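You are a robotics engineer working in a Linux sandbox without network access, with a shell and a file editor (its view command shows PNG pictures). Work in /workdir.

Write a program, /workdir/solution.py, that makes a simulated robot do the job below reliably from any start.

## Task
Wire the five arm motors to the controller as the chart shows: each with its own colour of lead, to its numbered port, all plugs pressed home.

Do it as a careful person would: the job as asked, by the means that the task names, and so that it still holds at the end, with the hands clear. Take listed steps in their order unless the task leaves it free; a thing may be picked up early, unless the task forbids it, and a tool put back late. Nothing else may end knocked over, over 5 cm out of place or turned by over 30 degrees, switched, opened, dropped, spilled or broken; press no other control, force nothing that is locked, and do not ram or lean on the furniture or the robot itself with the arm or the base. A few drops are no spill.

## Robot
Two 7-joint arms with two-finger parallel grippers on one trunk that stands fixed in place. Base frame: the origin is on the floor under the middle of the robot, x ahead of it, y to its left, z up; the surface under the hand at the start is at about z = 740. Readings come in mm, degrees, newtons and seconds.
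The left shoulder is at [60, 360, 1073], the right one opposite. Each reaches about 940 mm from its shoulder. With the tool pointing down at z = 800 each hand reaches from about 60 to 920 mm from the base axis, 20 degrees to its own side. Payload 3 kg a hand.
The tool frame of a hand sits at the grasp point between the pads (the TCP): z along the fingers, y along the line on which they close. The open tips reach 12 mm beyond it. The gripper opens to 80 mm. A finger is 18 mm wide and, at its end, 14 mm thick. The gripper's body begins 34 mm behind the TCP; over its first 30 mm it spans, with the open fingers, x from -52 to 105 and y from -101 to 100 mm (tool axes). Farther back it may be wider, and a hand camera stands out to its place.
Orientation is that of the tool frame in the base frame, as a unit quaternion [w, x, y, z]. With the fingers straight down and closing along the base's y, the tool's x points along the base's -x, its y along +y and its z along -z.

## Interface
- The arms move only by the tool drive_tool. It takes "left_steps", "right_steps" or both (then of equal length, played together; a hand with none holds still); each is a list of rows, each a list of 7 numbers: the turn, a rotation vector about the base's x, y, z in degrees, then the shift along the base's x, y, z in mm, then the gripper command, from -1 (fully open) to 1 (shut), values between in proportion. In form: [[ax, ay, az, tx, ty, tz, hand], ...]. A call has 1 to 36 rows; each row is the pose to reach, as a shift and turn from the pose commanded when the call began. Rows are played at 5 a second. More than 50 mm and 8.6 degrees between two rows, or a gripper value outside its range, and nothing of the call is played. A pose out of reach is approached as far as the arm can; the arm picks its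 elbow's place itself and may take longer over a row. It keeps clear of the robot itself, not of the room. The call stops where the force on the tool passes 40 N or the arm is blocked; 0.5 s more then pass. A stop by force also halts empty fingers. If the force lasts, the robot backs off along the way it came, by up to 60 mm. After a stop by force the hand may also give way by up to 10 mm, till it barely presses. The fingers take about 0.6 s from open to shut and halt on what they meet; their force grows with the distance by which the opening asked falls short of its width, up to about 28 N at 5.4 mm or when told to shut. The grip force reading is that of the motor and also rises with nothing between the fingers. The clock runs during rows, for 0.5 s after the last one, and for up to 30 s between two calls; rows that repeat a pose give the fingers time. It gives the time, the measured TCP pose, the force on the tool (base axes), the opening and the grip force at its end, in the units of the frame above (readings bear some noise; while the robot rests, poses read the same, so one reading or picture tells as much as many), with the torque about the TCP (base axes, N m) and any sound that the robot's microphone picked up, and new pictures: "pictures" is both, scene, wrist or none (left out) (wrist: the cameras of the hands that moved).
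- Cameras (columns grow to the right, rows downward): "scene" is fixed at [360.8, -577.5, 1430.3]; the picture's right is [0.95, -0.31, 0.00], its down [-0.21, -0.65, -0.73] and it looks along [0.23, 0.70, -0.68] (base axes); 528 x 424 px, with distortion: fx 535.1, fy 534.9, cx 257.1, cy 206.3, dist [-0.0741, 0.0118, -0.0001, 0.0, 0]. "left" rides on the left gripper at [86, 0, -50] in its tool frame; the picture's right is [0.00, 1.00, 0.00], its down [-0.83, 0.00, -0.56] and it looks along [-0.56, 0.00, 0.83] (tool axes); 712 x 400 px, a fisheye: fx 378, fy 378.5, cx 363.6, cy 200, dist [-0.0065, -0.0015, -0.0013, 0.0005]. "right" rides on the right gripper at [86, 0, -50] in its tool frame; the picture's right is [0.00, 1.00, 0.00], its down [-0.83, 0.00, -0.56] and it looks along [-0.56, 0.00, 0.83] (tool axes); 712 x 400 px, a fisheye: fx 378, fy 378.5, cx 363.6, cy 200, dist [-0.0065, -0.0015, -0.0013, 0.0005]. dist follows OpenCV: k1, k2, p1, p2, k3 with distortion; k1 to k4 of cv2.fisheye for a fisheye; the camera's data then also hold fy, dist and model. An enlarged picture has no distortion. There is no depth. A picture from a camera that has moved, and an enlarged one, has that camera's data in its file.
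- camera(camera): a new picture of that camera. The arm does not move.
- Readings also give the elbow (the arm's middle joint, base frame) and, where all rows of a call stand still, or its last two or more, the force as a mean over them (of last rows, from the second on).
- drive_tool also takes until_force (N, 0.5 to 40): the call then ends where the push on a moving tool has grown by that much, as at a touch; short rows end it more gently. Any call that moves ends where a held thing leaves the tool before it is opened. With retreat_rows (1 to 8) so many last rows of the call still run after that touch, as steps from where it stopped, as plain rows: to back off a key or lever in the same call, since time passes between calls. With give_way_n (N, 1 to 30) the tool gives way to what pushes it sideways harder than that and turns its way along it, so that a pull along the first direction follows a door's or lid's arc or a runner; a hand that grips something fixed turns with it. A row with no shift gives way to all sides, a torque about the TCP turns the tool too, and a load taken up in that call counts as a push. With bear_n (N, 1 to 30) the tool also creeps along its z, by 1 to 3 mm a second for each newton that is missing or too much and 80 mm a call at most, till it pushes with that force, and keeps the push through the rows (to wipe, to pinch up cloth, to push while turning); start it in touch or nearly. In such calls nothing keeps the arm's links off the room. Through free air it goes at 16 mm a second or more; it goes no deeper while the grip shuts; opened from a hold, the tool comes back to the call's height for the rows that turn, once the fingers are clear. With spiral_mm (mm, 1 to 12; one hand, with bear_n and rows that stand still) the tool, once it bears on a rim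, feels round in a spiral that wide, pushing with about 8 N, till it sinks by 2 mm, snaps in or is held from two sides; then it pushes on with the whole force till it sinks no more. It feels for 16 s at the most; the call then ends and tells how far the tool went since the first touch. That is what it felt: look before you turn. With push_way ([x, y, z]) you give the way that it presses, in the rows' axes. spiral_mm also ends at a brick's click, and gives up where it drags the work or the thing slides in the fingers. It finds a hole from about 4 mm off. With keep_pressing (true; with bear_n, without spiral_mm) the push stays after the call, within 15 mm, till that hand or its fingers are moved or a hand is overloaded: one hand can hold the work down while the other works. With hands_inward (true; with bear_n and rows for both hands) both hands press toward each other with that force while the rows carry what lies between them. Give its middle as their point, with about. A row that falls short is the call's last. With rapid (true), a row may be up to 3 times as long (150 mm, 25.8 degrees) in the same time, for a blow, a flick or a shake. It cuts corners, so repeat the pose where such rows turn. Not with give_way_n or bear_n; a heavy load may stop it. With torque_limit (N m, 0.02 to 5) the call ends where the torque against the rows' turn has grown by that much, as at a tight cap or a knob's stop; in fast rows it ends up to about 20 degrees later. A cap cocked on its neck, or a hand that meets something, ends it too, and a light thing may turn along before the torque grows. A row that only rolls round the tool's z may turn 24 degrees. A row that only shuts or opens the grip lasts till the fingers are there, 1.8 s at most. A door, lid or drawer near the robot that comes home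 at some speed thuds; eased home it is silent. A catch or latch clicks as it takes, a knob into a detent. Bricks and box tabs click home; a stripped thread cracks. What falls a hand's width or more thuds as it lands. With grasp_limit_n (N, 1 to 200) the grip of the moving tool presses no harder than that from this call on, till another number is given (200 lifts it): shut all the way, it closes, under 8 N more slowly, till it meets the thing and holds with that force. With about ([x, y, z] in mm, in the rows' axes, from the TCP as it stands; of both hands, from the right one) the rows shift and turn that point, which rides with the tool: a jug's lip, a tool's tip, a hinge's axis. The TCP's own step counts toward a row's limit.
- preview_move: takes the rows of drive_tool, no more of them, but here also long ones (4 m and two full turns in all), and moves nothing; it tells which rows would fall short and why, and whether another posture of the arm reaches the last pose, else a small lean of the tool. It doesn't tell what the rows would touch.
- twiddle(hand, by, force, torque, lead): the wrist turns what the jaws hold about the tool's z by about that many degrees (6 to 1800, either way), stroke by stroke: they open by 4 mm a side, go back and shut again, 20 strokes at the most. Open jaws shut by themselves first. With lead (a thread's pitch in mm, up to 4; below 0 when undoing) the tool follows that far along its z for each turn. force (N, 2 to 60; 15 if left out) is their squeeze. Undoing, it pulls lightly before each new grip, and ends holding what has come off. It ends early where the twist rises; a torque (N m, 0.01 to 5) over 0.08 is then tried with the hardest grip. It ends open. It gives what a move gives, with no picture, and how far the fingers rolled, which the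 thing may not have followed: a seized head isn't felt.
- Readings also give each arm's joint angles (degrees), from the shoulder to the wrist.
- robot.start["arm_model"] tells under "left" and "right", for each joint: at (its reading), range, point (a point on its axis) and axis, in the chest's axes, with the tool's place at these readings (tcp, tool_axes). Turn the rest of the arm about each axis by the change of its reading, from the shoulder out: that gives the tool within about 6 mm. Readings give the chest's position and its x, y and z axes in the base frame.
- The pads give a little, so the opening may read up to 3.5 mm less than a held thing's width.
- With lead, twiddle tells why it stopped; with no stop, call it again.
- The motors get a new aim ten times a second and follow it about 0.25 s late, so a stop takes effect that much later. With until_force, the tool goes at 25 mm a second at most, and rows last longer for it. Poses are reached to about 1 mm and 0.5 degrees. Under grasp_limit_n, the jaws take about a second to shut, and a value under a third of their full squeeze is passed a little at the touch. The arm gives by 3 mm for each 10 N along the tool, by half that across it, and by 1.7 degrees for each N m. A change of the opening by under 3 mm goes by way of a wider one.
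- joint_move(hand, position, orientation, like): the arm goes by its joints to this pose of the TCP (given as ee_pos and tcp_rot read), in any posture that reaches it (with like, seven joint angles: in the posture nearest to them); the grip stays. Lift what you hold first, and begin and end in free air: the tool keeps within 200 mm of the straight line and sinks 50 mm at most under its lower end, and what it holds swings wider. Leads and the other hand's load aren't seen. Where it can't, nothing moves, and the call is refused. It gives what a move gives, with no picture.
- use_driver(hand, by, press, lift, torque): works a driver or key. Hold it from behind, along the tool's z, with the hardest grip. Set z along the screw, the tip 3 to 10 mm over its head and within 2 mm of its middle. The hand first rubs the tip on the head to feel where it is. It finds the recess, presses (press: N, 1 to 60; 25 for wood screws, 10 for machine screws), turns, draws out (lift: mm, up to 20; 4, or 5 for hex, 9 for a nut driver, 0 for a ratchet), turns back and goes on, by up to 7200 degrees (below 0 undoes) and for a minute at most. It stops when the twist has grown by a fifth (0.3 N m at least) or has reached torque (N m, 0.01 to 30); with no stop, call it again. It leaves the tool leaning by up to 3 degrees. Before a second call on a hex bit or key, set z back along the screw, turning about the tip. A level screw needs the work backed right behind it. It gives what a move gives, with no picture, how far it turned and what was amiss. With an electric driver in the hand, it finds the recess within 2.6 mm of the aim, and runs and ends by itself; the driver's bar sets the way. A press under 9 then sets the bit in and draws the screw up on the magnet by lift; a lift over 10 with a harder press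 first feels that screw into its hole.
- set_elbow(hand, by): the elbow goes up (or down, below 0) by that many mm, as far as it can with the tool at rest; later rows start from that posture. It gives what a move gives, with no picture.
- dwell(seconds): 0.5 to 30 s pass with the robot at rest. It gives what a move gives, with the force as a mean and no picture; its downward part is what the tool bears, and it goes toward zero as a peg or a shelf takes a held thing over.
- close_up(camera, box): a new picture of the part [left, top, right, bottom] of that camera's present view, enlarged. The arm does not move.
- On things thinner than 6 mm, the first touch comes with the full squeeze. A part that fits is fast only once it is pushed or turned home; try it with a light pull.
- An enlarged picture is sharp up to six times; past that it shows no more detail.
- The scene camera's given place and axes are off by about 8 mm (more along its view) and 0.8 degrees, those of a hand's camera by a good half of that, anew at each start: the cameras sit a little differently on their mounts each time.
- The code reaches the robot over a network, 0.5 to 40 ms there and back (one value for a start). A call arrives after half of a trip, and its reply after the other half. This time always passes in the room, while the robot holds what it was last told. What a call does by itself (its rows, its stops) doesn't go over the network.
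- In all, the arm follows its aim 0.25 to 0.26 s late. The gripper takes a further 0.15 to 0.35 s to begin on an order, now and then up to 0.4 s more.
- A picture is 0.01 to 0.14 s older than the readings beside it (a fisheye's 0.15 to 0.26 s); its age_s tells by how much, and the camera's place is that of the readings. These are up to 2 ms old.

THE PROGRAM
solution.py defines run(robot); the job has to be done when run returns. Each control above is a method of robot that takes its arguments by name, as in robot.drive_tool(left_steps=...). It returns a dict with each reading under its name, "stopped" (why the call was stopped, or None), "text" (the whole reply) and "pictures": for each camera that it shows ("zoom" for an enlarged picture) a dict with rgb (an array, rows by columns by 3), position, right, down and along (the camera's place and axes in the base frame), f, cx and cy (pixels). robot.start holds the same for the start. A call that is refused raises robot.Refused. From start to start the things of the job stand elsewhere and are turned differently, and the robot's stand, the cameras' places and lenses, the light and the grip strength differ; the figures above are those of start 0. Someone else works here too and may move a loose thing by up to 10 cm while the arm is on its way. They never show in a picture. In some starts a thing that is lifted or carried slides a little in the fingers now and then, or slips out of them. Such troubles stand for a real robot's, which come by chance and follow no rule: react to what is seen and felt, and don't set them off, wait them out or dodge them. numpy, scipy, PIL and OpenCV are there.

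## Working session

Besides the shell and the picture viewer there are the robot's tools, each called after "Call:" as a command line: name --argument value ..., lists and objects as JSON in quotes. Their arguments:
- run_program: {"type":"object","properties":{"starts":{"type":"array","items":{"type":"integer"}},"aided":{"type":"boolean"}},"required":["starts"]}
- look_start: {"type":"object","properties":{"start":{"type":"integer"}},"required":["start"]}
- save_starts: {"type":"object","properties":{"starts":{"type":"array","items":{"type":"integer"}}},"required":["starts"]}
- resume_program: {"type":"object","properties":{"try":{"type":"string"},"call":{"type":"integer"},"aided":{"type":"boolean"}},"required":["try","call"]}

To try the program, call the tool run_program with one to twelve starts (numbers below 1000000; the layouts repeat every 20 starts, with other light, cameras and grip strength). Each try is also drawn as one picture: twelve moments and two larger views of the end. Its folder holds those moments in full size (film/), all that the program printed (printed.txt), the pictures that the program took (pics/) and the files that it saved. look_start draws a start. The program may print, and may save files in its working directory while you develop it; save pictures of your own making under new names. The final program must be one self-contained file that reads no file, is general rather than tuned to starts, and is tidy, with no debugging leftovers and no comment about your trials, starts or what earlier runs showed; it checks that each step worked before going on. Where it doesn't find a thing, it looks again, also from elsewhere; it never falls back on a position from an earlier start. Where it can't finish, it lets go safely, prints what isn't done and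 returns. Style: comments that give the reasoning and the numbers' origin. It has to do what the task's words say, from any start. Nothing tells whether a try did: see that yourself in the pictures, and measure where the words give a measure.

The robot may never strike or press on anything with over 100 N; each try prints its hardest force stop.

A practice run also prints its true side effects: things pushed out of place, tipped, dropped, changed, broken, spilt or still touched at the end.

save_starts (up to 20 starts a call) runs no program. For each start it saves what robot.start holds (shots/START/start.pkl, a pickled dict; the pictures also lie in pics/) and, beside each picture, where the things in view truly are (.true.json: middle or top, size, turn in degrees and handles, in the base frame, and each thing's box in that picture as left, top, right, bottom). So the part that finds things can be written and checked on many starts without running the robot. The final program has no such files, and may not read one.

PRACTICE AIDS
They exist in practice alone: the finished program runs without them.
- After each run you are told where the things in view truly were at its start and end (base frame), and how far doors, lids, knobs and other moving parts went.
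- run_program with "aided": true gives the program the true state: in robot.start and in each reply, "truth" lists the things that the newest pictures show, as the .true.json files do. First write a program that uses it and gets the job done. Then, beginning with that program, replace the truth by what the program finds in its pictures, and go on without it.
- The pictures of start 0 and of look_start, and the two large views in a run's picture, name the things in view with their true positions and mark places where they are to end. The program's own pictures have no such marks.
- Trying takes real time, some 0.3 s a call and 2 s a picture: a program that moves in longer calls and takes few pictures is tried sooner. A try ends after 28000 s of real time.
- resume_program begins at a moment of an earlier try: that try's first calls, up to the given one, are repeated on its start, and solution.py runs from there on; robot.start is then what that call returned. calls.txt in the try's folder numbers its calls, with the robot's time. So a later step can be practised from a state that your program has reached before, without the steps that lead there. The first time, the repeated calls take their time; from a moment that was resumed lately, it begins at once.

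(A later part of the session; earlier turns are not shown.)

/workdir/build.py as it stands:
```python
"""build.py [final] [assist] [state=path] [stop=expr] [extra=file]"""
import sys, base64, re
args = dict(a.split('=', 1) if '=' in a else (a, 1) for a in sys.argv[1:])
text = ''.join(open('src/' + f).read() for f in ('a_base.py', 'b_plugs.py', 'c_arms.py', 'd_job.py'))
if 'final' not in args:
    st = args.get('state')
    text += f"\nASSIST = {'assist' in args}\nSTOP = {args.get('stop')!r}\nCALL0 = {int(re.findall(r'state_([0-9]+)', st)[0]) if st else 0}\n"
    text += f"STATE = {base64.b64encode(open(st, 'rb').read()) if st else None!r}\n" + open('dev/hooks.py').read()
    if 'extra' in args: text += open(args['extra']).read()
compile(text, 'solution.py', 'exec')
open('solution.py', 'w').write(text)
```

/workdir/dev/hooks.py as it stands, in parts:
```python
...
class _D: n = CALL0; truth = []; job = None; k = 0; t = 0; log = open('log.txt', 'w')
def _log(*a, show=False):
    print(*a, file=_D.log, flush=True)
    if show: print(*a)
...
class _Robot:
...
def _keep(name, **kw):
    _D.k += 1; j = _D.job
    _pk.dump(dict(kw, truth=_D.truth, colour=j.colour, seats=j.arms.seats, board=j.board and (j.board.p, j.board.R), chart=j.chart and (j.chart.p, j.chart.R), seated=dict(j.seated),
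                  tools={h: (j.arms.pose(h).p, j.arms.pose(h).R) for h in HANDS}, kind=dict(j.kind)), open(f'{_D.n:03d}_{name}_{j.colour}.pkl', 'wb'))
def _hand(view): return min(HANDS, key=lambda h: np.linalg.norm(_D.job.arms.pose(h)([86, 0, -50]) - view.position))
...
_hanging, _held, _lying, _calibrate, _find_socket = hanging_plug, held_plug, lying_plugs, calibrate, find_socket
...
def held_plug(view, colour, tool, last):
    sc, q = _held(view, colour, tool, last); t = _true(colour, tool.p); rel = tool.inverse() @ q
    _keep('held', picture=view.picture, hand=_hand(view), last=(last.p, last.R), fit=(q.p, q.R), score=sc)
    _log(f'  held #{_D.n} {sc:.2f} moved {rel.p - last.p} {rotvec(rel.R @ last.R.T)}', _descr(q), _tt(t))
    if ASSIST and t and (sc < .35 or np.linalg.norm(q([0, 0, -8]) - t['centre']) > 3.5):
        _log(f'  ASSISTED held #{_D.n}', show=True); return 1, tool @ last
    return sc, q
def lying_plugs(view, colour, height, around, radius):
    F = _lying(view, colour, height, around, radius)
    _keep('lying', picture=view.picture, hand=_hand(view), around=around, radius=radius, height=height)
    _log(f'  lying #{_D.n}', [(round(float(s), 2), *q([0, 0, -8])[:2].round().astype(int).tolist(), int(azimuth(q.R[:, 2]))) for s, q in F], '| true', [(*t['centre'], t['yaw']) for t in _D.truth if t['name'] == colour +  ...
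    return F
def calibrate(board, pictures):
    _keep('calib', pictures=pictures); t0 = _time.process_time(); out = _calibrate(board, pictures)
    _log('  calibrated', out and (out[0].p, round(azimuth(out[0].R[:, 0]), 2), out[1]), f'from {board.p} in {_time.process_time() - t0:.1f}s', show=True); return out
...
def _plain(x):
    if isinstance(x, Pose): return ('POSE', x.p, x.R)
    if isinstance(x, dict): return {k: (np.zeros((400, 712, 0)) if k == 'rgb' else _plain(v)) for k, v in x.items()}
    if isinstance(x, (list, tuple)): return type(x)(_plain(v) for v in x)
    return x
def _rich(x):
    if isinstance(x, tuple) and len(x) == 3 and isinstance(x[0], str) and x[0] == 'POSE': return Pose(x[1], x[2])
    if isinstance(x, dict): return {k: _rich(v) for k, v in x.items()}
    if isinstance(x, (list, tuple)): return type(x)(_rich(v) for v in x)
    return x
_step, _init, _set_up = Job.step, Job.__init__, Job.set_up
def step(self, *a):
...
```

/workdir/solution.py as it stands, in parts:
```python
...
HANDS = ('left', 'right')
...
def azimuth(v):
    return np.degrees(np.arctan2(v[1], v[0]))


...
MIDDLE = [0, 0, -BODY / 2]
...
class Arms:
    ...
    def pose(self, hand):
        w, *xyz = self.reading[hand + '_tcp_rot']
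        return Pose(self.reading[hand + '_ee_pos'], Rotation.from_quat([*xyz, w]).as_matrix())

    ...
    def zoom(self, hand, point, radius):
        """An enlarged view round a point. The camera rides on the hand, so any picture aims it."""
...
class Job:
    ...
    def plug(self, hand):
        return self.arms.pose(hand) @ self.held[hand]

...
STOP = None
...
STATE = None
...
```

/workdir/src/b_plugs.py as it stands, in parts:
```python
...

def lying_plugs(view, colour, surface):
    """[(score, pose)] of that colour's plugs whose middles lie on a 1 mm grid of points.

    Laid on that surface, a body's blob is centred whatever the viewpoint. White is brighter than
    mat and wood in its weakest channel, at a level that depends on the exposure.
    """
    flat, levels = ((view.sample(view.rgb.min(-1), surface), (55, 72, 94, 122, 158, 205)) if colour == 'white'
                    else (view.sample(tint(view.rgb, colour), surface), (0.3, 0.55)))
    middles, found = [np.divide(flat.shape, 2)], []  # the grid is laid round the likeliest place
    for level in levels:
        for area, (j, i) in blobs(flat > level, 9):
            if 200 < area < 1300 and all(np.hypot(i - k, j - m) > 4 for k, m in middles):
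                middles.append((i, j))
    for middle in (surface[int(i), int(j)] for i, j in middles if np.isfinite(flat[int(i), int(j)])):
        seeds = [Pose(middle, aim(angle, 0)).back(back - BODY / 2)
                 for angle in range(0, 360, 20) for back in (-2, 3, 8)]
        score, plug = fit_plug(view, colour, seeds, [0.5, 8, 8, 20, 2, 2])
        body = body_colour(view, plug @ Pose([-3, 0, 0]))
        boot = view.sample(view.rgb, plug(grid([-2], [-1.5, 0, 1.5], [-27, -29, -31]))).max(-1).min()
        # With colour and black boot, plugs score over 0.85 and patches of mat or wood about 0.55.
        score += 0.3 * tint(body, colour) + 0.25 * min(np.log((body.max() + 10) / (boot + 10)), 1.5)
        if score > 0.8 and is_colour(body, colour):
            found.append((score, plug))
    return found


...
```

```bash
cd /workdir && head -c 29000 src/d_job.py
```

```text
# --------------------------------------------------------------------------------------- job

def grip(pitch, behind):
    """The tool in a plug's frame, for fingers at that pitch while the plug points down."""
    return Pose([0, 0, -behind], aim(0, 90).T @ aim(0, pitch))


# From the side the pads cover the body's front 8 mm, which leaves its rear half to the other
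# hand. Under a slant of 33 the camera would meet the table when the plug is set.
GRIPS = {'side': grip(0, -1), 'rear': grip(90, 23.5), 'slant': grip(40, 20)}


def facing(plug, R):
    """The same plug (both faces are alike), with its y axis on the side of R's."""
    return plug if plug.R[:, 1] @ R[:, 1] > 0 else plug @ Pose([0, 0, 0], turn(180 * UP))


def is_square(width):
    """A body that is square between the pads reads 16.1 to 16.8, one held by its corners 20."""
    return 15.3 < width < 17.5


class Job:
    def __init__(self, robot):
        self.arms = Arms(robot)
        self.troubles = (Trouble, robot.Refused)
        self.board = self.chart = None
        self.motor = self.colour = self.port = None  # the present lead
        self.seated = set()
        self.kind = dict.fromkeys(HANDS)  # of each hand's grip: None, 'any' or a name in GRIPS
        self.held = {}  # hand: its plug's pose in the tool's frame
        self.setbacks = 0  # with the present lead; each new attempt differs by it
        self.tried = []  # places where the present lead was reached for

    # ---- the scene

    def pair(self, place, angle, pitch):
        """Mirrored poses for both hands in the board's frame; the numbers are the left hand's."""
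        return {hand: self.board @ Pose(np.multiply(place, [1, SIDE[hand], 1]), aim(angle * SIDE[hand], pitch))
                for hand in HANDS}

    def survey(self, attempt):
        """Find the board exactly, with it the cameras' seats, and return the chart's rows."""
        arms = self.arms
        if attempt:
            arms.go({hand: Pose([500 + 40 * attempt, 200 * SIDE[hand], 1100], aim(0, 90)) for hand in HANDS})
        self.board = find_board([arms.look(hand) for hand in HANDS])
        pictures, chart_pictures = [], []
        for place, angle, pitch in (([20, 135, 150], 0, 90), ([-90, 140, 223], 0, 55), ([55, 100, 160], -90, 90)):
            arms.go(self.pair(np.add(place, np.multiply(attempt, [-10, 8, 10])), angle, pitch))
            for hand in HANDS:
                pictures.append((hand, arms.zoom(hand, self.board([55, 50 * SIDE[hand], 0]), 150).picture))
                if pitch < 90:
                    chart_pictures.append((hand, arms.look(hand).picture))
        self.board, arms.seats = calibrate(self.board, pictures)
        views = [View(picture, arms.seats[hand]) for hand, picture in chart_pictures]
        self.chart = find_chart(views, self.board)
        return read_chart(views, self.chart)

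    def socket(self, name):
        """The pose of a plug that is home in that socket."""
        return self.board @ Pose(SOCKETS[name], aim(0, 90))

    def solid(self, points):
        """How deep points lie in the board, seated plugs, the chart's stand or a side wall."""
        local = self.board.inverse()(points)
        boxes = [MOTOR_ROW, CONTROLLER] + [(SOCKETS[name] - [8, 10, 0], SOCKETS[name] + [8, 10, 45])
                                           for name in self.seated]
        return np.max([depth_in(local, *box) for box in boxes]
                      + [chart_depth(points, self.chart), abs(local[..., 1]) - 480], 0)

    def parked(self, hand, look=0):
        """Beside the board and above its leads, looking down on the table from one of three places."""
        return self.pair(([20, 300, 290], [-130, 200, 270], [60, 170, 290])[look % 3], -90, 90)[hand]

    def station(self, height):
        """Where leads change hands: over free table in front of the board."""
        return np.array([min(self.board.p[0] - 130, 480), 0, height])

    def port_hands(self):
        """The hands that reach the present port while the other one reaches the motor."""
        spare = {hand: min(reach_left(hand, self.socket(self.port) @ GRIPS['rear']),
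                           reach_left(OTHER[hand], self.socket(self.motor) @ GRIPS['slant'])) for hand in HANDS}
        return [hand for hand in HANDS if spare[hand] >= min(15, max(spare.values()))]

    # ---- grips

    def close(self, hand, kind, plug):
        """Grip a plug; to lift it, any hold on its body will do."""
        width = self.arms.jaws(hand, 0)
        if not (10 < width < 23 if kind == 'any' else is_square(width)):
            raise Trouble(f'the jaws came to {width} mm')
        self.kind[hand] = kind
        # The pads centre the plug and turn it parallel to themselves.
        seen = self.arms.pose(hand).inverse() @ plug
        nose = unit(seen.R[:, 2] * [1, 0, 1])
        self.held[hand] = Pose(seen.p * [1, 0, 1], np.column_stack([np.cross([0, 1, 0], nose), [0, 1, 0], nose]))

    def release(self, hand, opening):
        self.kind[hand] = None
        self.arms.jaws(hand, opening)

    def plug(self, hand):
        return self.arms.pose(hand) @ self.held[hand]

    def check_hold(self, hand):
        """Measure the plug in the hand; a grip that is no longer fit for its use counts as 'any'."""
        tool, kind = self.arms.pose(hand), self.kind[hand]
        view = self.arms.zoom(hand, self.plug(hand)(MIDDLE), 30)
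        score, plug = held_plug(view, self.colour, tool, self.held[hand])
        # The cable often hides a plug held from behind; then the last measure stands.
        if score > (0.5 if kind == 'rear' else 0.35):
            self.held[hand] = tool.inverse() @ plug
        actual = self.held[hand].inverse()
        tilt = rotvec(actual.R @ GRIPS[kind].R.T)[1]
        tips = actual(hand_points(17)[0])[:, 2].max()
        # The fingers must clear the socket's top, and the camera the table.
        if tips > -1.5 or not (abs(tilt) < 18 if kind == 'rear' else -7 < tilt < 20 and score > 0.35):
            self.kind[hand] = 'any'
            raise Trouble(f'the {kind} grip is not true')

    # ---- from the table

    def plugs_seen(self, view, around, radius):
        """[(score, pose)] of the present colour's plugs on the table, or dropped on the board."""
        span = np.arange(-radius, radius)
        surface = grid(around[0] + span, around[1] + span, [self.board.p[2] - BOARD_HEIGHT + 6])[:, :, 0]
        if self.setbacks:
            local = self.board.inverse()(surface)
            surface[np.maximum(depth_in(local, *MOTOR_ROW), depth_in(local, *CONTROLLER)) > 0, 2] += BOARD_HEIGHT
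        sight = np.linspace(surface[::5, ::5], view.position, 40)
        hidden = cv2.resize(self.solid(sight).max(0), surface.shape[:2]) > 2
        surface[hidden | (view.project(surface)[..., 1] > 310)] = np.nan  # below that row are the fingers
        return lying_plugs(view, self.colour, surface)

    def plan_pick(self, hands, sightings):
        """The best (hand, tool pose, plug) for gripping one of the plugs from above."""
        plugs = []
        for score, plug in sorted(sightings, key=lambda sighting: -sighting[0]):
            if all(np.linalg.norm(plug(MIDDLE) - other(MIDDLE)) > 12 for _, other in plugs):
                plugs.append((score, plug))
        fingers, bulk = hand_points(32)
        port_hands, plans = self.port_hands(), []
        for hand, (score, plug), flip, skew, pitch in itertools.product(
                hands, plugs, (0, 180), (0, 15, -15, 30, -30, 40, -40), (90, 80, 70, 62, 105, 120)):
            R = aim(azimuth(plug.R[:, 2]) + flip + skew, pitch)
            tool = Pose(plug(MIDDLE) - 6 * R[:, 2], R)
            tool += (plug(MIDDLE)[2] - 3 - tool(fingers)[:, 2].min()) * UP  # tips 3 over what it lies on
            room = -self.solid(tool(np.r_[fingers, bulk])).max()
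            reach = min(reach_left(hand, tool), reach_left(hand, tool.back(40) + 50 * UP))
            beside = min([-depth_in(other.inverse()(tool(fingers)), [-7, -9, -32], [7, 9, NOSE]).max()
                          for _, other in plugs if other is not plug] + [3])
            # A skewed plug turns into line as the jaws shut, but a square grip is surer.
            cost = (abs(skew) / 15 + abs(pitch - 85) / 30 + abs(wrap(azimuth(R[:, 1]) - 90 - inward(hand))) / 90
                    + max(15 - room, 0) / 2 + max(25 - reach, 0) / 4 + (3 - beside) / 2
                    + 10 * max(1 - score, 0) + 2 * (hand not in port_hands)
                    + 3 * sum(np.linalg.norm(place - plug(MIDDLE)) < 15 for place in self.tried))
            if room > 2 and reach > 3:
                plans.append((cost, hand, tool, plug))
        if not plans:
            raise Trouble('no plug of it is in sight and in reach')
        return min(plans, key=lambda plan: plan[0])[1:]

    def pick(self):
        """Lift the lead by one plug."""
        arms = self.arms
        arms.opening = dict.fromkeys(HANDS, 50)
        arms.go({hand: self.parked(hand, len(self.tried)) for hand in HANDS})
        for hand in HANDS:
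            arms.untwist(hand)
        sightings = [sighting for hand in HANDS for sighting in
                     self.plugs_seen(arms.look(hand), self.board([30, 130 * SIDE[hand], 0]), 350)]
        aimed_at = np.zeros(3)
        try:
            hand, tool, plug = self.plan_pick(HANDS, sightings)
            arms.opening[hand], aimed_at = 32, plug(MIDDLE)
            # The lead may be moved meanwhile: go down only on what a near view confirms.
            for _ in range(4):
                hover = tool.back(40) + 50 * UP
                above = max(hover.p[2] + 70, self.board.p[2] + 150)
                arms.go(*[{hand: pose + max(above - pose.p[2], 0) * UP} for pose in (arms.pose(hand), hover)],
                        {hand: hover, OTHER[hand]: self.parked(OTHER[hand])})
                _, tool, plug = self.plan_pick([hand], self.plugs_seen(arms.look(hand), plug(MIDDLE), 130))
                shift, angle = arms.miss(hand, tool.back(40) + 50 * UP)
                if shift < 25 and angle < 35:
                    break
            else:
                raise Trouble('it does not lie still')
        finally:
            self.tried.append(aimed_at)
        arms.go({hand: tool.back(45)}, {hand: tool.back(16)}, step=20, rest=0)
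        arms.creep(hand, tool)
        self.close(hand, 'any', facing(plug, tool.R))

    def raised(self, hand):
        """Legs that lift a lead within the arm's reach and bring it forward past the board's end."""
        tool = self.arms.pose(hand)
        if tool.p[2] > 1000:
            return []
        R = aim(azimuth(tool.R[:, 1]) - 90, 80)
        return [{hand: tool.back(50)}] + [{hand: Pose([min(tool.p[0], x), tool.p[1], 1140], R)}
                                          for x in (600, self.station(0)[0] + 30)]

    def put_down(self, hand):
        """Lay the lead out in front of the board."""
        R = aim(inward(hand), 80)
        self.arms.go(*self.raised(hand), {hand: Pose(self.station(1040) + [-20, 0, 0], R)},
                     {hand: Pose(self.station(790) + [-20, 130 * SIDE[hand], 0], R)}, step=30)
        self.release(hand, 44)
        self.arms.go({hand: self.arms.pose(hand) + 200 * UP})

    # ---- from hand to hand

    def take(self, hand, kind):
        """Grip the plug that hangs from the other hand."""
        arms, holder = self.arms, OTHER[hand]
        spot = Pose(self.station(925), aim(inward(hand), 90))
        R = aim(inward(holder) + (0, 25, -25)[self.setbacks % 3], 70)
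        # The cable is stiff: its end hangs about 45 aside, the way it leaves the holder. A plug
        # held from behind sends it out past the palm, on the camera's side.
        rear = -R @ self.held[holder].R[:, 2]
        way, drop = (R[:, 0], 208) if self.held[holder].R[2, 2] > 0.85 else (rear, 240 - 35 * rear[2])
        arms.opening[hand] = 44
        arms.go(*self.raised(holder), {holder: Pose(spot.p - 45 * unit(way * [1, 1, 0]) + drop * UP, R),
                                       hand: (spot @ grip(15, 10)).back(100)}, rest=3)

        def lean(plug):
            """How far the nose leans away from the taker."""
            return np.degrees(np.arcsin(plug.R[:, 2] @ heading(inward(hand))))

        def tool_for(plug):
            # A steep hand would push the cable away, and its forearm would meet the holder.
            return plug @ (GRIPS['side'] if kind == 'side' else grip(np.clip(22 + lean(plug), 37, 42), 20))

        plug = spot
        for radius in (90, 40, 40, 40):
            score, plug = hanging_plug(arms.zoom(hand, plug(MIDDLE), radius), self.colour, plug)
            if score < 0.45:
                raise Trouble('no plug is seen hanging')
            # The jaws turn up to 12 degrees of twist out by themselves.
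            plug = facing(plug, spot.R)
            twist = wrap(azimuth(spot.R[:, 1]) - azimuth(plug.R[:, 1]))
            plug = plug @ Pose([0, 0, 0], turn(-np.clip(twist, -12, 12) * UP))
            twist -= np.clip(twist, -12, 12)
            if radius == 40 and abs(twist) < 10:
                break
            # The holder turns the plug square to the taker and brings it to the spot.
            moves = [Pose(spot.p, turn((twist + half) * UP)) @ Pose(-plug.p) for half in (0, 180)]
            move = max(moves, key=lambda move: min(reach_left(holder, move @ arms.pose(holder)), 15)
                       + (kind == 'slant') * min(lean(move @ plug), 0))
            plug = facing(move @ plug, spot.R)
            arms.go({holder: move @ arms.pose(holder), hand: tool_for(plug).back(45)}, step=25, rest=3)
        else:
            raise Trouble('the hanging plug does not come square')
        tool = tool_for(plug)
        arms.go({hand: tool.back(30)}, {hand: tool}, step=12, rest=0)
        arms.settle(hand, tool, 1.5)
        self.close(hand, kind, plug)

    def hand_over(self, hand):
        """Let the first plug go, and grip from behind the one that the other hand has taken."""
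        arms, giver = self.arms, OTHER[hand]
        offer = Pose(self.station(985), aim(inward(giver), 35))
        # Here the cable is slack, and the plug that is let go swings down clear of the giver.
        arms.go({giver: offer, hand: Pose(offer.p + [0, 110 * SIDE[hand], 140], aim(inward(hand), 70))}, step=30)
        self.release(hand, 40)
        if hand not in self.port_hands():
            self.kind[giver] = 'any'  # the hands swap their parts
            arms.go({hand: self.parked(hand)})
            return
        plug = facing(self.plug(giver), arms.pose(hand).R)
        tool = plug @ GRIPS['rear']
        arms.go({hand: tool.back(70)}, {hand: tool.back(15)}, step=25, rest=0)
        arms.creep(hand, tool)
        self.close(hand, 'rear', plug)
        self.release(giver, 44)
        arms.go({giver: offer.back(30)}, {giver: offer.back(60), hand: tool.back(80)}, rest=0)

    # ---- into the sockets

    def insert(self, hand, name):
        """Press the plug in until it snaps; where it lands on the rim, feel for the opening."""
        arms = self.arms
        for _ in range(2):
            self.check_hold(hand)
            tool = self.socket(name) @ self.held[hand].inverse()
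            arms.go({hand: tool + (NOSE + 10) * UP}, {hand: tool + (NOSE + 2) * UP}, step=10, rest=0)
            arms.settle(hand, tool + (NOSE + 2) * UP, 0.7)
            # The catch takes over 10 N, for which the arm gives by 3 mm and more.
            arms.sounds.clear()
            arms.go({hand: tool + -7 * UP}, step=2, rest=1, until_force=17)
            if not arms.sounds:
                arms.drive({hand: np.zeros((2, 6))}, bear_n=18, spiral_mm=5, push_way=[0, 0, -1])
            if arms.sounds[-1:] == ['snap']:
                # Take the load off (5 N for each mm), so that the fingers do not jump as they open.
                arms.go({hand: arms.pose(hand) + 0.2 * arms.reading[hand + '_ft_force'][2] * UP}, rest=0)
                self.seated.add(name)
                return self.release(hand, 30)
            arms.go({hand: arms.pose(hand) + 18 * UP}, step=10)
        self.kind[hand] = 'any'
        raise Trouble(f'the plug did not snap into {name}')

    def set_port(self, hand):
        """Bring both plugs down together, 160 to 190 apart, so that the cable stays slack."""
        other = OTHER[hand]
        self.check_hold(other)
        self.check_hold(hand)
        tool = (self.socket(self.port) + (NOSE + 14) * UP) @ self.held[hand].inverse()
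        # The motor hand waits in front of the motors, turned so that the hands stay 35 apart.
        R, side = aim(-65 * SIDE[other], 35), SIDE[other]
        self.arms.go({hand: tool + [-60, 0, 245], other: Pose(tool.p + [-170, 50 * side, 100], R)},
                     {hand: tool + 95 * UP, other: Pose(tool.p + [-160, 60 * side, 55], R)},
                     {hand: tool, other: Pose(tool.p + [-155, 65 * side, 33], R)}, step=35)
        self.insert(hand, self.port)

    def set_motor(self, hand):
        """Clear the port hand away and swing to the front; kept steep, the wrist has range for it."""
        arms, other = self.arms, OTHER[hand]
        over = (self.socket(self.motor) + (NOSE + 22) * UP) @ self.held[hand].inverse()
        steep = Pose(arms.pose(hand).p + [-5, -30 * SIDE[hand], 17], aim(-40 * SIDE[hand], 72))
        arms.go({other: arms.pose(other) + [-20, 0, 150]}, {other: self.parked(other), hand: steep},
                {hand: Pose(over.p + [-30, 0, 25], aim(0, 65))}, {hand: over})
        self.insert(hand, self.motor)
        away = arms.pose(hand).back(60)
        arms.go({hand: away}, {hand: Pose(away.p + 130 * UP, aim(0, 75))})

    def unplug(self, name):
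        """A lead with one loose end is taken up again by the end whose place is known."""
        arms, tool = self.arms, self.socket(name) @ GRIPS['rear']
        port_hands = self.port_hands()
        hand = max(HANDS, key=lambda hand: min(reach_left(hand, tool), 15) + (hand in port_hands))
        arms.opening[hand] = 34
        arms.go({hand: tool + [-40, 0, 200], OTHER[hand]: self.parked(OTHER[hand])},
                {hand: tool.back(70)}, {hand: tool.back(20)}, step=30)
        arms.creep(hand, tool)
        self.seated.remove(name)
        self.close(hand, 'rear', self.socket(name))
        arms.go({hand: tool.back(25)}, step=3)

    # ---- the order of things

    def step(self):
        """Do the next thing for the present lead, going by what the hands hold."""
        holder = {kind: hand for hand, kind in self.kind.items() if kind}
        ends = self.seated & {self.motor, self.port}
        if ends and 'slant' in holder:
            self.set_motor(holder['slant'])
        elif ends:
            self.unplug(ends.pop())
        elif 'slant' in holder:
            self.set_port(holder['rear'])
        elif 'side' in holder:
            self.hand_over(OTHER[holder['side']])
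        elif holder.get('rear') in self.port_hands():
            self.take(OTHER[holder['rear']], 'slant')
        elif holder:
            self.take(OTHER[holder.popitem()[1]], 'side')
        else:
            self.pick()

    def regroup(self, afresh):
        """After a trouble: keep one grip at most (afresh: none), and park the empty hands."""
        arms = self.arms
        holders = sorted((hand for hand in HANDS if self.kind[hand] and arms.width(hand) > 1.2),
                         key=lambda hand: arms.pose(hand).R[2, 2])  # the steeper hand is kept
        if self.seated & {self.motor, self.port}:
            holders = []
        if len(holders) == 2 and arms.pose(holders[0]).p[2] < 950:
            arms.go({hand: arms.pose(hand) + [-110, 0, 150] for hand in HANDS}, step=30)
        for hand in HANDS:
            if hand not in holders[:1]:
                self.release(hand, 34)
                away = arms.pose(hand).back(60)
                arms.go({hand: away}, {hand: away + max(950 - away.p[2], 0) * UP}, {hand: self.parked(hand)}, step=30)
        for hand in holders[:1]:
            if self.kind[hand] != 'rear' or not is_square(arms.width(hand)):
                self.kind[hand] = 'any'
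            if afresh:
                self.put_down(hand)

    def wire(self, row):
        """Work on one lead until both its plugs are home, or nine setbacks have come."""
        self.motor, self.colour, self.port = row
        self.setbacks, self.tried, mended = 0, [], 0
        while not self.seated >= {self.motor, self.port} or mended < self.setbacks:
            try:
                if mended < self.setbacks:
                    self.regroup(afresh=self.setbacks % 3 == 0 or self.setbacks > 9)
                    mended = self.setbacks
                    if self.setbacks >= 9:
                        return
                else:
                    self.step()
            except self.troubles as trouble:
                print(f'{self.colour} lead: {trouble}')
                self.setbacks += 1
                if self.setbacks > 12:
                    raise

    def inspect(self, rows):
        """Strike from the seated plugs each one that neither camera sees home."""
        for look in (0, 2):
            self.arms.go({hand: self.parked(hand, look) for hand in HANDS})
            rows = [(name, colour) for name, colour in rows if name in self.seated and not any(
                is_home(self.arms.zoom(hand, self.socket(name)(MIDDLE), 45), colour, self.socket(name))
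                for hand in HANDS[::1 if SOCKETS[name][1] > 0 else -1])]
            if not rows:
                break
        self.seated -= {name for name, _ in rows}


def run(robot):
    job = Job(robot)
    for attempt in range(4):
        try:
            rows = job.survey(attempt)
            break
        except job.troubles as trouble:
            print(f'Looking again: {trouble}')
    else:
        print('Not done: no motor is wired, for the board or the chart could not be made out.')
        return
    # Long runs come first: they lie flat, while the slack of short ones stands in the way.
    rows.sort(key=lambda row: -np.linalg.norm(SOCKETS[row[0]] - SOCKETS[row[2]]))
    try:
        for _ in range(3):
            for row in rows:
                job.wire(row)
            job.inspect([(name, colour) for motor, colour, port in rows for name in (motor, port)])
            if len(job.seated) == len(SOCKETS):
                break
    except job.troubles as trouble:
        print(f'Giving up: {trouble}')
        robot.drive_tool(**{hand + '_steps': [[0] * 6 + [0]] for hand in HANDS})
    for motor, colour, port in rows:
        done = job.seated >= {motor, port}
        print(f"{'Done' if done else 'Not done'}: {motor} by the {colour} lead to port {port}")
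```

```bash
cd /workdir && tail -c +29001 src/d_job.py
```

```text
(no output)
```

```bash
cd /workdir && cat dev/ed.py dev/show.py dev/draw.py && python3 - <<'E'
s=open('dev/hooks.py').read()
s=s.replace("seated=dict(j.seated)","seated=set(j.seated)")
a=s.index("def lying_plugs("); b=s.index("def calibrate(")
s=s[:a]+'''def lying_plugs(view, colour, surface):
    t0 = _time.process_time(); F = _lying(view, colour, surface)
    _keep('lying', picture=view.picture, hand=_hand(view), surface=surface.astype(np.float32)[::10, ::10])
    _log(f'  lying #{_D.n} {_time.process_time() - t0:.1f}s', [(round(float(s), 2), *q([0, 0, -8])[:2].round().astype(int).tolist(), int(azimuth(q.R[:, 2]))) for s, q in F], '| true', [(*t['centre'], t['yaw']) for t in _D.truth if t['name'] == colour + ' plug'])
    return F
_is_home = is_home
def is_home(view, colour, home):
    out = _is_home(view, colour, home); old = _D.job.colour; _D.job.colour = colour
    _keep('home', picture=view.picture, hand=_hand(view), home=(home.p, home.R)); _D.job.colour = old
    _log(f'  home #{_D.n} {colour} {home.p} {out}', show=not out); return out
'''+s[b:]
a=s.index("_step, _init, _set_up =")
s=s[:a]+'''_step, _init, _survey, _wire, _regroup = Job.step, Job.__init__, Job.survey, Job.wire, Job.regroup
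def _state(self):
    _pk.dump(_plain(dict(job={k: v for k, v in vars(self).items() if k not in ('arms', 'troubles')}, arms={k: v for k, v in vars(self.arms).items() if k != 'robot'}, rows=_D.rows)), open(f'state_{_D.n}.pkl', 'wb'))
def step(self):
    if _D.resumed and _D.resumed[0] == self.colour: self.setbacks, self.tried = _D.resumed[1:]
    _D.resumed = None
    _state(self)
    _log(f'STEP #{_D.n} t{_D.t} {self.colour}', self.kind, list(self.seated), _time.strftime('%T'))
    if STOP and eval(STOP, dict(job=self, n=_D.n, t=_D.t)): raise KeyboardInterrupt
    return _step(self)
def regroup(self, afresh):
    _log(f'REGROUP #{_D.n} t{_D.t} {self.colour} setbacks {self.setbacks} afresh {afresh}', self.kind, list(self.seated), show=True)
    return _regroup(self, afresh)
def init(self, robot):
    _D.job = self; _D.resumed = None
    if STATE:
        S = _rich(_pk.loads(_b64.b64decode(STATE))); robot.start = dict(S['arms']['reading'], pictures={h: S['arms']['first'][h][1] for h in HANDS}); _init(self, robot)
        vars(self).update(S['job']); vars(self.arms).update(S['arms']); _D.rows = S['rows']; _D.resumed = (self.colour, 0, self.tried)
    else: _init(self, robot)
def survey(self, attempt):
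    if not STATE: _D.rows = _survey(self, attempt)
    return _D.rows
Job.step, Job.__init__, Job.survey, Job.regroup = step, init, survey, regroup
_run = run
def run(robot):
    t0 = _time.time()
    try: _run(_Robot(robot))
    except (Exception, KeyboardInterrupt): _log(_tb.format_exc()[-900:], show=True)
    _log(f'END #{_D.n} t{_D.t} real {_time.time() - t0:.0f}s cpu {_time.process_time():.0f}s', sorted(_D.job.seated), show=True)
'''
open('dev/hooks.py','w').write(s)
E
cat > dev/x3.py <<'E'

_hand_over, _take = Job.hand_over, Job.take
def _peek(self, hand, tag):
    if self.kind[hand] == 'rear':
        _log('  PEEK', tag); held_plug(self.arms.zoom(hand, self.plug(hand)(MIDDLE), 30), self.colour, self.arms.pose(hand), self.held[hand])
def hand_over(self, hand):
    _hand_over(self, hand); _peek(self, hand, 'after hand-over')
Job.hand_over = hand_over
E
python3 build.py extra=dev/x3.py && python3 -c "
import ast;ast.parse(open('solution.py').read())" && python3 -m pyflakes solution.py 2>&1 | head
```

```text
def sub(f,a,b):
    s=open(f).read(); assert s.count(a)==1,(f,a,s.count(a)); open(f,'w').write(s.replace(a,b))
def between(f,a,b,new):
    s=open(f).read(); i=s.index(a); j=s.index(b,i) if b else len(s); open(f,'w').write(s[:i]+new+s[j:])
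A,B,C,D=['src/'+f for f in ('a_base.py','b_plugs.py','c_arms.py','d_job.py')]
for f in ('src/a_base.py','src/b_plugs.py','dev/draw.py'): exec(open(f).read())
import sys
def load(f):
    d=pickle.load(open(f,'rb')); d['view']=View(d['picture'],d['seats'][d['hand']]); d['tool']=Pose(*d['tools'][d['hand']]); return d
if __name__=='__main__':
    ims=[]
    for f in sys.argv[3:]:
        d=load(f); v=d['view']; S=int(sys.argv[2]); im=cv2.resize(v.rgb,(S,S*v.rgb.shape[0]//v.rgb.shape[1]),interpolation=cv2.INTER_AREA).copy(); k=S/v.rgb.shape[1]
        if d.get('fit'):
            p,R=d['fit']; pts,_,w=plug_outline((R.T@(v.position-p))[None])
            for (x,y),ww in zip((v.project(p+pts[0]@R.T)+.5)*k-.5,w[0]):
                if ww>0: cv2.circle(im,(int(x*8),int(y*8)),6,(0,255,255) if ww>.4 else (255,0,255),-1,cv2.LINE_AA,3)
        cv2.putText(im,f[5:8]+' '+f.split('/')[-1][:-4]+f" {d.get('score',0):.2f}",(3,14),0,.45,(255,255,0)); ims.append(im)
    H=max(i.shape[0] for i in ims); sheet([np.pad(i,((0,H-i.shape[0]),(0,0),(0,0))) for i in ims],int(sys.argv[1]))
import pickle, glob, time, json
np.set_printoptions(precision=1, suppress=True, linewidth=200)
def overlay(view, pose, size=400, text='', mm=28):
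    p, R = pose.p, pose.R
    pts, nor, w = plug_outline((R.T @ (view.position - p))[None]); uv = view.project(p + pts[0] @ R.T)
    c = view.project(p - 12 * R[:, 2]); half = mm * view.scale(p); k = size / 2 / half
    im = cv2.warpAffine(view.rgb, np.array([[k, 0, size / 2 - k * c[0]], [0, k, size / 2 - k * c[1]]]), (size, size), flags=cv2.INTER_CUBIC)
    for (u, v), ww in zip((uv - c) * k + size / 2, w[0]):
        if ww > 0: cv2.circle(im, (int(u * 8), int(v * 8)), 9, (0, 255, 255) if ww > .4 else (255, 0, 255), -1, cv2.LINE_AA, 3)
    cv2.putText(im, text, (4, 14), 0, .45, (255, 255, 0)); return im
def sheet(ims, n, name='m.png'):
    ims = ims + [ims[0] * 0] * (-len(ims) % n); cv2.imwrite(name, np.vstack([np.hstack(ims[i:i + n]) for i in range(0, len(ims), n)])[..., ::-1])
def descr(q): return f"c {q([0,0,-8])} yaw {azimuth(q.R[:,1]):.0f} tilt {np.degrees(np.arccos(-q.R[2, 2])):.1f}"
def seat_from_tool(d):
    A = np.array([[0, 1, 0], [-.826, 0, -.563], [-.563, 0, .826]]); return np.r_[A @ d[:3], A @ d[3:]]
def truth(n):
    T={}
    for f in glob.glob(f'shots/{n}/pics/*.true.json'):
        for t in json.load(open(f))['things']: T[(t['name'],tuple(t['centre']))]=t
    return list(T.values())
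python3.13: No module named pyflakes
```

Call:
run_program --starts '[20]' --aided true

```text
start 20: the program ran to its end; ended at 71 s after 53 calls; force stops 0; side effects: none; picture: runs/016_start20/film.png
truly, at the start (base frame, mm): red motor lead middle [683.0, 361.0, 743.0]; red plug middle [641.0, 288.0, 746.0], turned -14.0 degrees; red plug middle [684.0, 277.0, 746.0], turned -15.0 degrees; yellow motor lead middle [700.0, -257.0, 743.0]; yellow plug middle [644.0, -192.0, 746.0], turned 26.0 degrees; yellow plug middle [684.0, -173.0, 746.0], turned 26.0 degrees; green motor lead middle [502.0, 362.0, 743.0]; green plug middle [510.0, 278.0, 746.0], turned 21.0 degrees; green plug middle [551.0, 293.0, 746.0], turned 20.0 degrees; blue motor lead middle [529.0, -159.0, 743.0]; blue plug middle [465.0, -104.0, 746.0], turned 35.0 degrees; blue plug middle [501.0, -79.0, 746.0], turned 35.0 degrees; white motor lead middle [779.0, 315.0, 743.0]; white plug middle [777.0, 230.0, 746.0], turned 14.0 degrees; white plug middle [820.0, 241.0, 746.0], turned 14.0 degrees; wiring chart middle [859.0, -21.0, 873.0], turned -90.0 degrees
truly, at the end (base frame, mm): red motor lead middle [683.0, 361.0, 743.0]; red plug middle [641.0, 288.0, 746.0], turned -14.0 degrees; red plug middle [684.0, 277.0, 746.0], turned -15.0 degrees; yellow motor lead middle [409.0, -43.0, 762.0]; yellow plug middle [484.0, -12.0, 751.0], turned -149.0 degrees; yellow plug middle [486.0, -28.0, 749.0], turned 13.0 degrees; green motor lead middle [502.0, 362.0, 743.0]; green plug middle [510.0, 278.0, 746.0], turned 21.0 degrees; green plug middle [551.0, 293.0, 746.0], turned 20.0 degrees; blue motor lead middle [529.0, -159.0, 743.0]; blue plug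 middle [465.0, -104.0, 746.0], turned 35.0 degrees; blue plug middle [501.0, -79.0, 746.0], turned 35.0 degrees; white motor lead middle [779.0, 315.0, 743.0]; white plug middle [777.0, 230.0, 746.0], turned 14.0 degrees; white plug middle [820.0, 241.0, 746.0], turned 14.0 degrees
d): the arm was blocked (hand on something outside); the commanded pose is now the measured one
REGROUP #44 t62.3 yellow setbacks 9 afresh True {'left': None, 'right': 'any'} []
   NOTE #46 ['the left wrist leant on something, up to 43 N', 'hardest press of base, trunk or arm so far: 43 N', 'stops so far: 10', 'stopped in row 2 (left hand): the arm was blocked (hand on something outside); the commanded pose is now the measured one']
yellow lead: stopped in row 2 (left hand): the arm was blocked (hand on something outside); the commanded pose is now the measured one
REGROUP #46 t64.0 yellow setbacks 10 afresh True {'left': None, 'right': 'any'} []
   NOTE #48 ['the left wrist leant on something, up to 38 N', 'hardest press of base, trunk or arm so far: 43 N', 'stops so far: 11', 'stopped in row 2 (left hand): the arm was blocked (hand on something outside); the commanded pose is now the measured one']
yellow lead: stopped in row 2 (left hand): the arm was blocked (hand on something outside); the commanded pose is now the measured one
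REGROUP #48 t65.7 yellow setbacks 11 afresh True {'left': None, 'right': 'any'} []
   NOTE #50 ['the left wrist leant on something, up to 55 N', 'hardest press of base, trunk or arm so far: 52 N', 'stops so far: 12', 'stopped in row 3 (left hand): the arm was blocked (hand on something outside); the commanded pose is now the measured one']
yellow lead: stopped in row 3 (left hand): the arm was blocked (hand on something outside); the commanded pose is now the measured one
REGROUP #50 t68.1 yellow setbacks 12 afresh True {'left': None, 'right': 'any'} []
   NOTE #52 ['the left wrist leant on something, up to 28 N', 'hardest press of base, trunk or arm so far: 52 N', 'stops so far: 13', 'stopped in row 4 (left hand): the arm was blocked (hand on something outside); the commanded pose is now the measured one']
yellow lead: stopped in row 4 (left hand): the arm was blocked (hand on something outside); the commanded pose is now the measured one
Giving up: stopped in row 4 (left hand): the arm was blocked (hand on something outside); the commanded pose is now the measured one
   NOTE #53 ['heard: thud, thud', 'hardest press of base, trunk or arm so far: 52 N', 'stops so far: 13']
Not done: SHOULDER by the yellow lead to port 4
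Not done: ELBOW by the green lead to port 1
Not done: GRIPPER by the white lead to port 3
Not done: WAIST by the red lead to port 2
Not done: WRIST by the blue lead to port 5
END #53 t71.4 real 177s cpu 13s []
```

```bash
cd /workdir && cut -c1-260 runs/016_start20/log.txt | head -70
```

```text
 #3 t3.0 n8  l [591.8, 170.9, 939.6] F[-0.3, 0.4, -0.3] w80.2 q[  9  13  11 123  -3  44  22] r [594.7, -98.9, 940.3] F[-0.1, 0.7, -0.3] w79.9 q[ 20  17   7 116  -3  47  27]
 #6 t5.7 n10  l [481.5, 174.7, 1013.5] F[-0.2, 0.7, 0.8] w80.2 q[  1 -20  21 158 -39  10  60] r [485.2, -104.8, 1012.6] F[-0.1, -0.8, 0.4] w79.9 q[ 20 -12  10 150 -53  18  77]
 #11 t10.0 n18  l [627.2, 136.7, 950.2] F[-1.2, -0.4, -0.6] w80.2 q[ 37  19 -16 113   7  49 -73] r [629.5, -63.7, 950.2] F[-0.7, -1.2, 0.7] w79.9 q[ 31  24  -4 105   2  52 -65]
  calibrated (array([580.8,  39.6, 789.8]), np.float64(-0.05), {'left': array([ 7.7,  2.2, -0.4,  0.1,  0.4, -0. ]), 'right': array([ 3.8,  2.9, 13.7, -0.2, -0. ,  0.5])}) from [573.3  36.  790. ] in 3.1s
  chart [767.4 -22.  739.8] WAr2 SHy4 ELg1 WRb5 GRw3
STEP #13 t10.0 yellow {'left': None, 'right': None} [] 20:56:49
 #14 t17.4 n10  l [600.9, 339.3, 1079.0] F[-0.1, -0.4, 0.0] w50.1 q[ 26  -2 -24 119  -1  62 -87] r [600.7, -261.4, 1080.1] F[-0.1, 1.0, -1.1] w50.1 q[ 21   0 -10 117   0  63 -80]
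  lying #15 0.2s [] | true [(644.0, -192.0, 746.0, 26.0), (684.0, -173.0, 746.0, 26.0)]
  lying #16 0.6s [(1.28, 644, -194, 115), (1.33, 684, -175, 115)] | true [(644.0, -192.0, 746.0, 26.0), (684.0, -173.0, 746.0, 26.0)]
 #17 t22.5 n10  l [601.1, 339.5, 1080.0] F[-0.3, -0.2, 0.3] w50.1 q[ 26  -2 -24 119  -1  63 -87] r [645.2, -196.6, 845.0] F[-0.3, -0.1, 0.8] w31.9 q[  23   29   -7  115    6   37 -104]
  lying #18 0.4s [(1.38, 644, -193, 115), (1.38, 684, -174, 115)] | true [(644.0, -192.0, 746.0, 26.0), (684.0, -173.0, 746.0, 26.0)]
 #19 t25.0 n7  r [647.0, -197.4, 771.0] F[0.5, 0.2, 0.1] w31.9 q[  22   38   -6  112    9   30 -106]
 #20 t26.9 n7 {'until_force': 7} r [645.8, -196.9, 754.7] F[0.2, -0.4, -0.8] w31.9 q[  22   40   -6  112    8   28 -105]
 #21 t28.1 n1  r [645.8, -196.9, 754.7] F[0.1, 0.2, -0.4] w16.0 q[  22   40   -6  112    8   28 -105]
STEP #21 t28.1 yellow {'left': None, 'right': 'any'} [] 20:57:17
 #22 t34.2 n28  l [452.2, 96.5, 962.2] F[0.1, -0.2, -0.4] w43.9 q[  41    3  -28  148   95   72 -150] r [451.1, 45.6, 1176.9] F[0.2, 0.3, 0.3] w16.0 q[ 31  -8  11 116  19  60 -56]
  hang #23 0.80 guess [450.8   0.  933. ] c [437.7 -41.7 919.5] yaw 10 tilt 3 | true [442.0, -31.0, 919.0] yaw 16 tilt 3
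 #24 t37.9 n9  l [450.5, 44.4, 921.2] F[-0.6, 0.4, 0.5] w43.9 q[  40   23  -24  143  111   97 -161] r [463.7, 87.5, 1190.3] F[-0.2, 0.2, 0.4] w16.0 q[ 32  -2  12 107  17  61 -52]
  hang #25 0.46 guess [450.9   0.5 933. ] c [467.3  -7.3 974.8] yaw -70 tilt 45 | true [469.0, 18.0, 931.0] yaw 19 tilt 4
 #26 t42.5 n15  l [437.7, 40.2, 908.7] F[-0.5, -0.3, 0.2] w43.9 q[  31   31  -11  148  131  113 -134] r [373.1, 50.8, 1145.8] F[0.9, 0.1, 1.1] w16.0 q[  34   -6   12  115   21   77 -108]
  hang #27 0.45 guess [455.1   3.5 930.7] c [456.8  15.3 907.6] yaw -90 tilt 44 | true [438.0, 24.0, 887.0] yaw 77 tilt 5
 #28 t46.2 n21  l [439.9, 37.5, 902.1] F[0.2, 0.0, 0.5] w43.9 q[  31   40  -11  142  130  126 -146] r [441.4, 65.6, 1157.4] F[0.4, -0.5, 0.2] w16.0 q[ 30  -5  13 116  20  59 -61]
   NOTE #28 ['the left wrist leant on something, up to 22 N', 'stops so far: 1', 'stopped in row 11 (left hand): the arm was blocked (hand on something outside); the commanded pose is now the measured one']
REGROUP #28 t46.2 yellow setbacks 1 afresh False {'left': None, 'right': 'any'} []
 #29 t47.3 n1  l [439.9, 37.4, 902.1] F[-1.1, 0.3, -0.6] w34.2 q[  31   40  -11  142  130  126 -146]
   NOTE #29 ['the left wrist leant on something, up to 5 N', 'stops so far: 1']
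 #30 t48.3 n27  l [438.1, 39.7, 905.0] F[-1.0, -0.1, 0.1] w34.2 q[  31   40  -11  143  129  127 -146]
   NOTE #30 ['the left wrist leant on something, up to 34 N', 'hardest press of base, trunk or arm so far: 33 N', 'stops so far: 2', 'stopped in row 3 (left hand): the arm was blocked (hand on something outside); the commanded pose is now the measured one']
REGROUP #30 t48.3 yellow setbacks 2 afresh False {'left': None, 'right': 'any'} []
 #31 t49.0 n1  l [438.1, 39.7, 905.0] F[0.1, 0.5, -0.3] w34.2 q[  31   40  -11  143  129  127 -146]
   NOTE #31 ['hardest press of base, trunk or arm so far: 33 N', 'stops so far: 2']
 #32 t50.0 n27  l [436.6, 41.3, 906.3] F[-0.2, 0.1, 0.5] w34.2 q[  31   40  -11  143  129  128 -147]
   NOTE #32 ['the left wrist leant on something, up to 37 N', 'hardest press of base, trunk or arm so far: 37 N', 'stops so far: 3', 'stopped in row 3 (left hand): the arm was blocked (hand on something outside); the commanded pose is now the measured one']
REGROUP #32 t50.0 yellow setbacks 3 afresh True {'left': None, 'right': 'any'} []
 #33 t50.7 n1  l [436.5, 41.3, 906.4] F[0.6, 0.2, -0.3] w34.2 q[  31   40  -11  143  129  128 -147]
   NOTE #33 ['hardest press of base, trunk or arm so far: 37 N', 'stops so far: 3']
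 #34 t51.7 n27  l [435.2, 43.3, 908.1] F[-0.4, -0.1, -0.2] w34.2 q[  31   40  -11  143  128  128 -147]
   NOTE #34 ['the left wrist leant on something, up to 36 N', 'hardest press of base, trunk or arm so far: 37 N', 'stops so far: 4', 'stopped in row 3 (left hand): the arm was blocked (hand on something outside); the commanded pose is now the measured one']
REGROUP #34 t51.7 yellow setbacks 4 afresh False {'left': None, 'right': 'any'} []
 #35 t52.4 n1  l [435.2, 43.3, 908.1] F[0.0, -0.2, 0.3] w34.2 q[  31   40  -11  143  128  128 -147]
   NOTE #35 ['hardest press of base, trunk or arm so far: 37 N', 'stops so far: 4']
 #36 t54.2 n27  l [432.4, 44.8, 923.2] F[0.3, 1.0, 0.0] w34.2 q[  31   38  -12  144  127  128 -147]
   NOTE #36 ['the left wrist leant on something, up to 43 N', 'hardest press of base, trunk or arm so far: 43 N', 'stops so far: 5', 'stopped in row 3 (left hand): the arm was blocked (hand on something outside); the commanded pose is now the measured one']
REGROUP #36 t54.2 yellow setbacks 5 afresh False {'left': None, 'right': 'any'} []
 #37 t54.9 n1  l [432.3, 44.8, 923.2] F[0.6, -0.7, 1.2] w34.2 q[  31   38  -12  144  127  128 -147]
   NOTE #37 ['hardest press of base, trunk or arm so far: 43 N', 'stops so far: 5']
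 #38 t56.2 n27  l [425.6, 68.2, 911.0] F[0.5, -1.0, 0.1] w34.2 q[  29   40  -14  145  123  131 -149]
   NOTE #38 ['the left wrist leant on something, up to 17 N', 'hardest press of base, trunk or arm so far: 43 N', 'stops so far: 6', 'stopped in row 4 (left hand): the arm was blocked; the commanded pose is now the measured one']
REGROUP #38 t56.2 yellow setbacks 6 afresh True {'left': None, 'right': 'any'} []
 #39 t56.9 n1  l [425.6, 68.0, 911.1] F[0.1, 0.8, -0.8] w34.2 q[  29   40  -14  144  123  131 -149]
   NOTE #39 ['hardest press of base, trunk or arm so far: 43 N', 'stops so far: 6']
 #40 t57.9 n27  l [423.9, 70.3, 913.8] F[-1.0, -0.2, -0.7] w34.2 q[  29   40  -14  145  122  132 -150]
   NOTE #40 ['the left wrist leant on something, up to 41 N', 'hardest press of base, trunk or arm so far: 43 N', 'stops so far: 7', 'stopped in row 3 (left hand): the arm was blocked (hand on something outside); the commanded pose is now the measured one']
REGROUP #40 t57.9 yellow setbacks 7 afresh False {'left': None, 'right': 'any'} []
 #41 t58.6 n1  l [423.9, 70.2, 913.7] F[-0.7, -0.1, -0.2] w34.2 q[  29   40  -14  144  122  132 -150]
   NOTE #41 ['hardest press of base, trunk or arm so far: 43 N', 'stops so far: 7']
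 #42 t60.4 n27  l [422.4, 71.2, 926.3] F[0.4, 0.3, -0.4] w34.2 q[  29   38  -14  146  122  132 -149]
   NOTE #42 ['the left wrist leant on something, up to 44 N', 'hardest press of base, trunk or arm so far: 43 N', 'stops so far: 8', 'stopped in row 2 (left hand): the arm was blocked (hand on something outside); the commanded pose is now the measured one']
REGROUP #42 t60.4 yellow setbacks 8 afresh False {'left': None, 'right': 'any'} []
 #43 t61.1 n1  l [422.3, 71.1, 926.4] F[-0.4, 0.3, -0.4] w34.2 q[  29   38  -14  146  122  132 -149]
   NOTE #43 ['hardest press of base, trunk or arm so far: 43 N', 'stops so far: 8']
 #44 t62.3 n27  l [417.4, 91.1, 915.9] F[-0.6, 0.4, 0.2] w34.2 q[  28   41  -16  146  118  134 -152]
   NOTE #44 ['the left wrist leant on something, up to 28 N', 'hardest press of base, trunk or arm so far: 43 N', 'stops so far: 9', 'stopped in row 4 (left hand): the arm was blocked (hand on something outside); the commanded pose is now the measured one']
REGROUP #44 t62.3 yellow setbacks 9 afresh True {'left': None, 'right': 'any'} []
 #45 t63.0 n1  l [417.3, 90.9, 916.0] F[-0.5, -0.1, 0.0] w34.2 q[  28   41  -16  146  118  134 -152]
   NOTE #45 ['hardest press of base, trunk or arm so far: 43 N', 'stops so far: 9']
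 #46 t64.0 n27  l [415.7, 93.1, 917.5] F[-0.4, 1.0, 0.6] w34.2 q[  28   41  -16  146  117  135 -152]
   NOTE #46 ['the left wrist leant on something, up to 43 N', 'hardest press of base, trunk or arm so far: 43 N', 'stops so far: 10', 'stopped in row 2 (left hand): the arm was blocked (hand on something outside); the commanded pose is now the measured one']
REGROUP #46 t64.0 yellow setbacks 10 afresh True {'left': None, 'right': 'any'} []
 #47 t64.7 n1  l [415.8, 93.1, 917.5] F[0.3, -0.2, -0.1] w34.2 q[  28   41  -16  146  117  135 -152]
```

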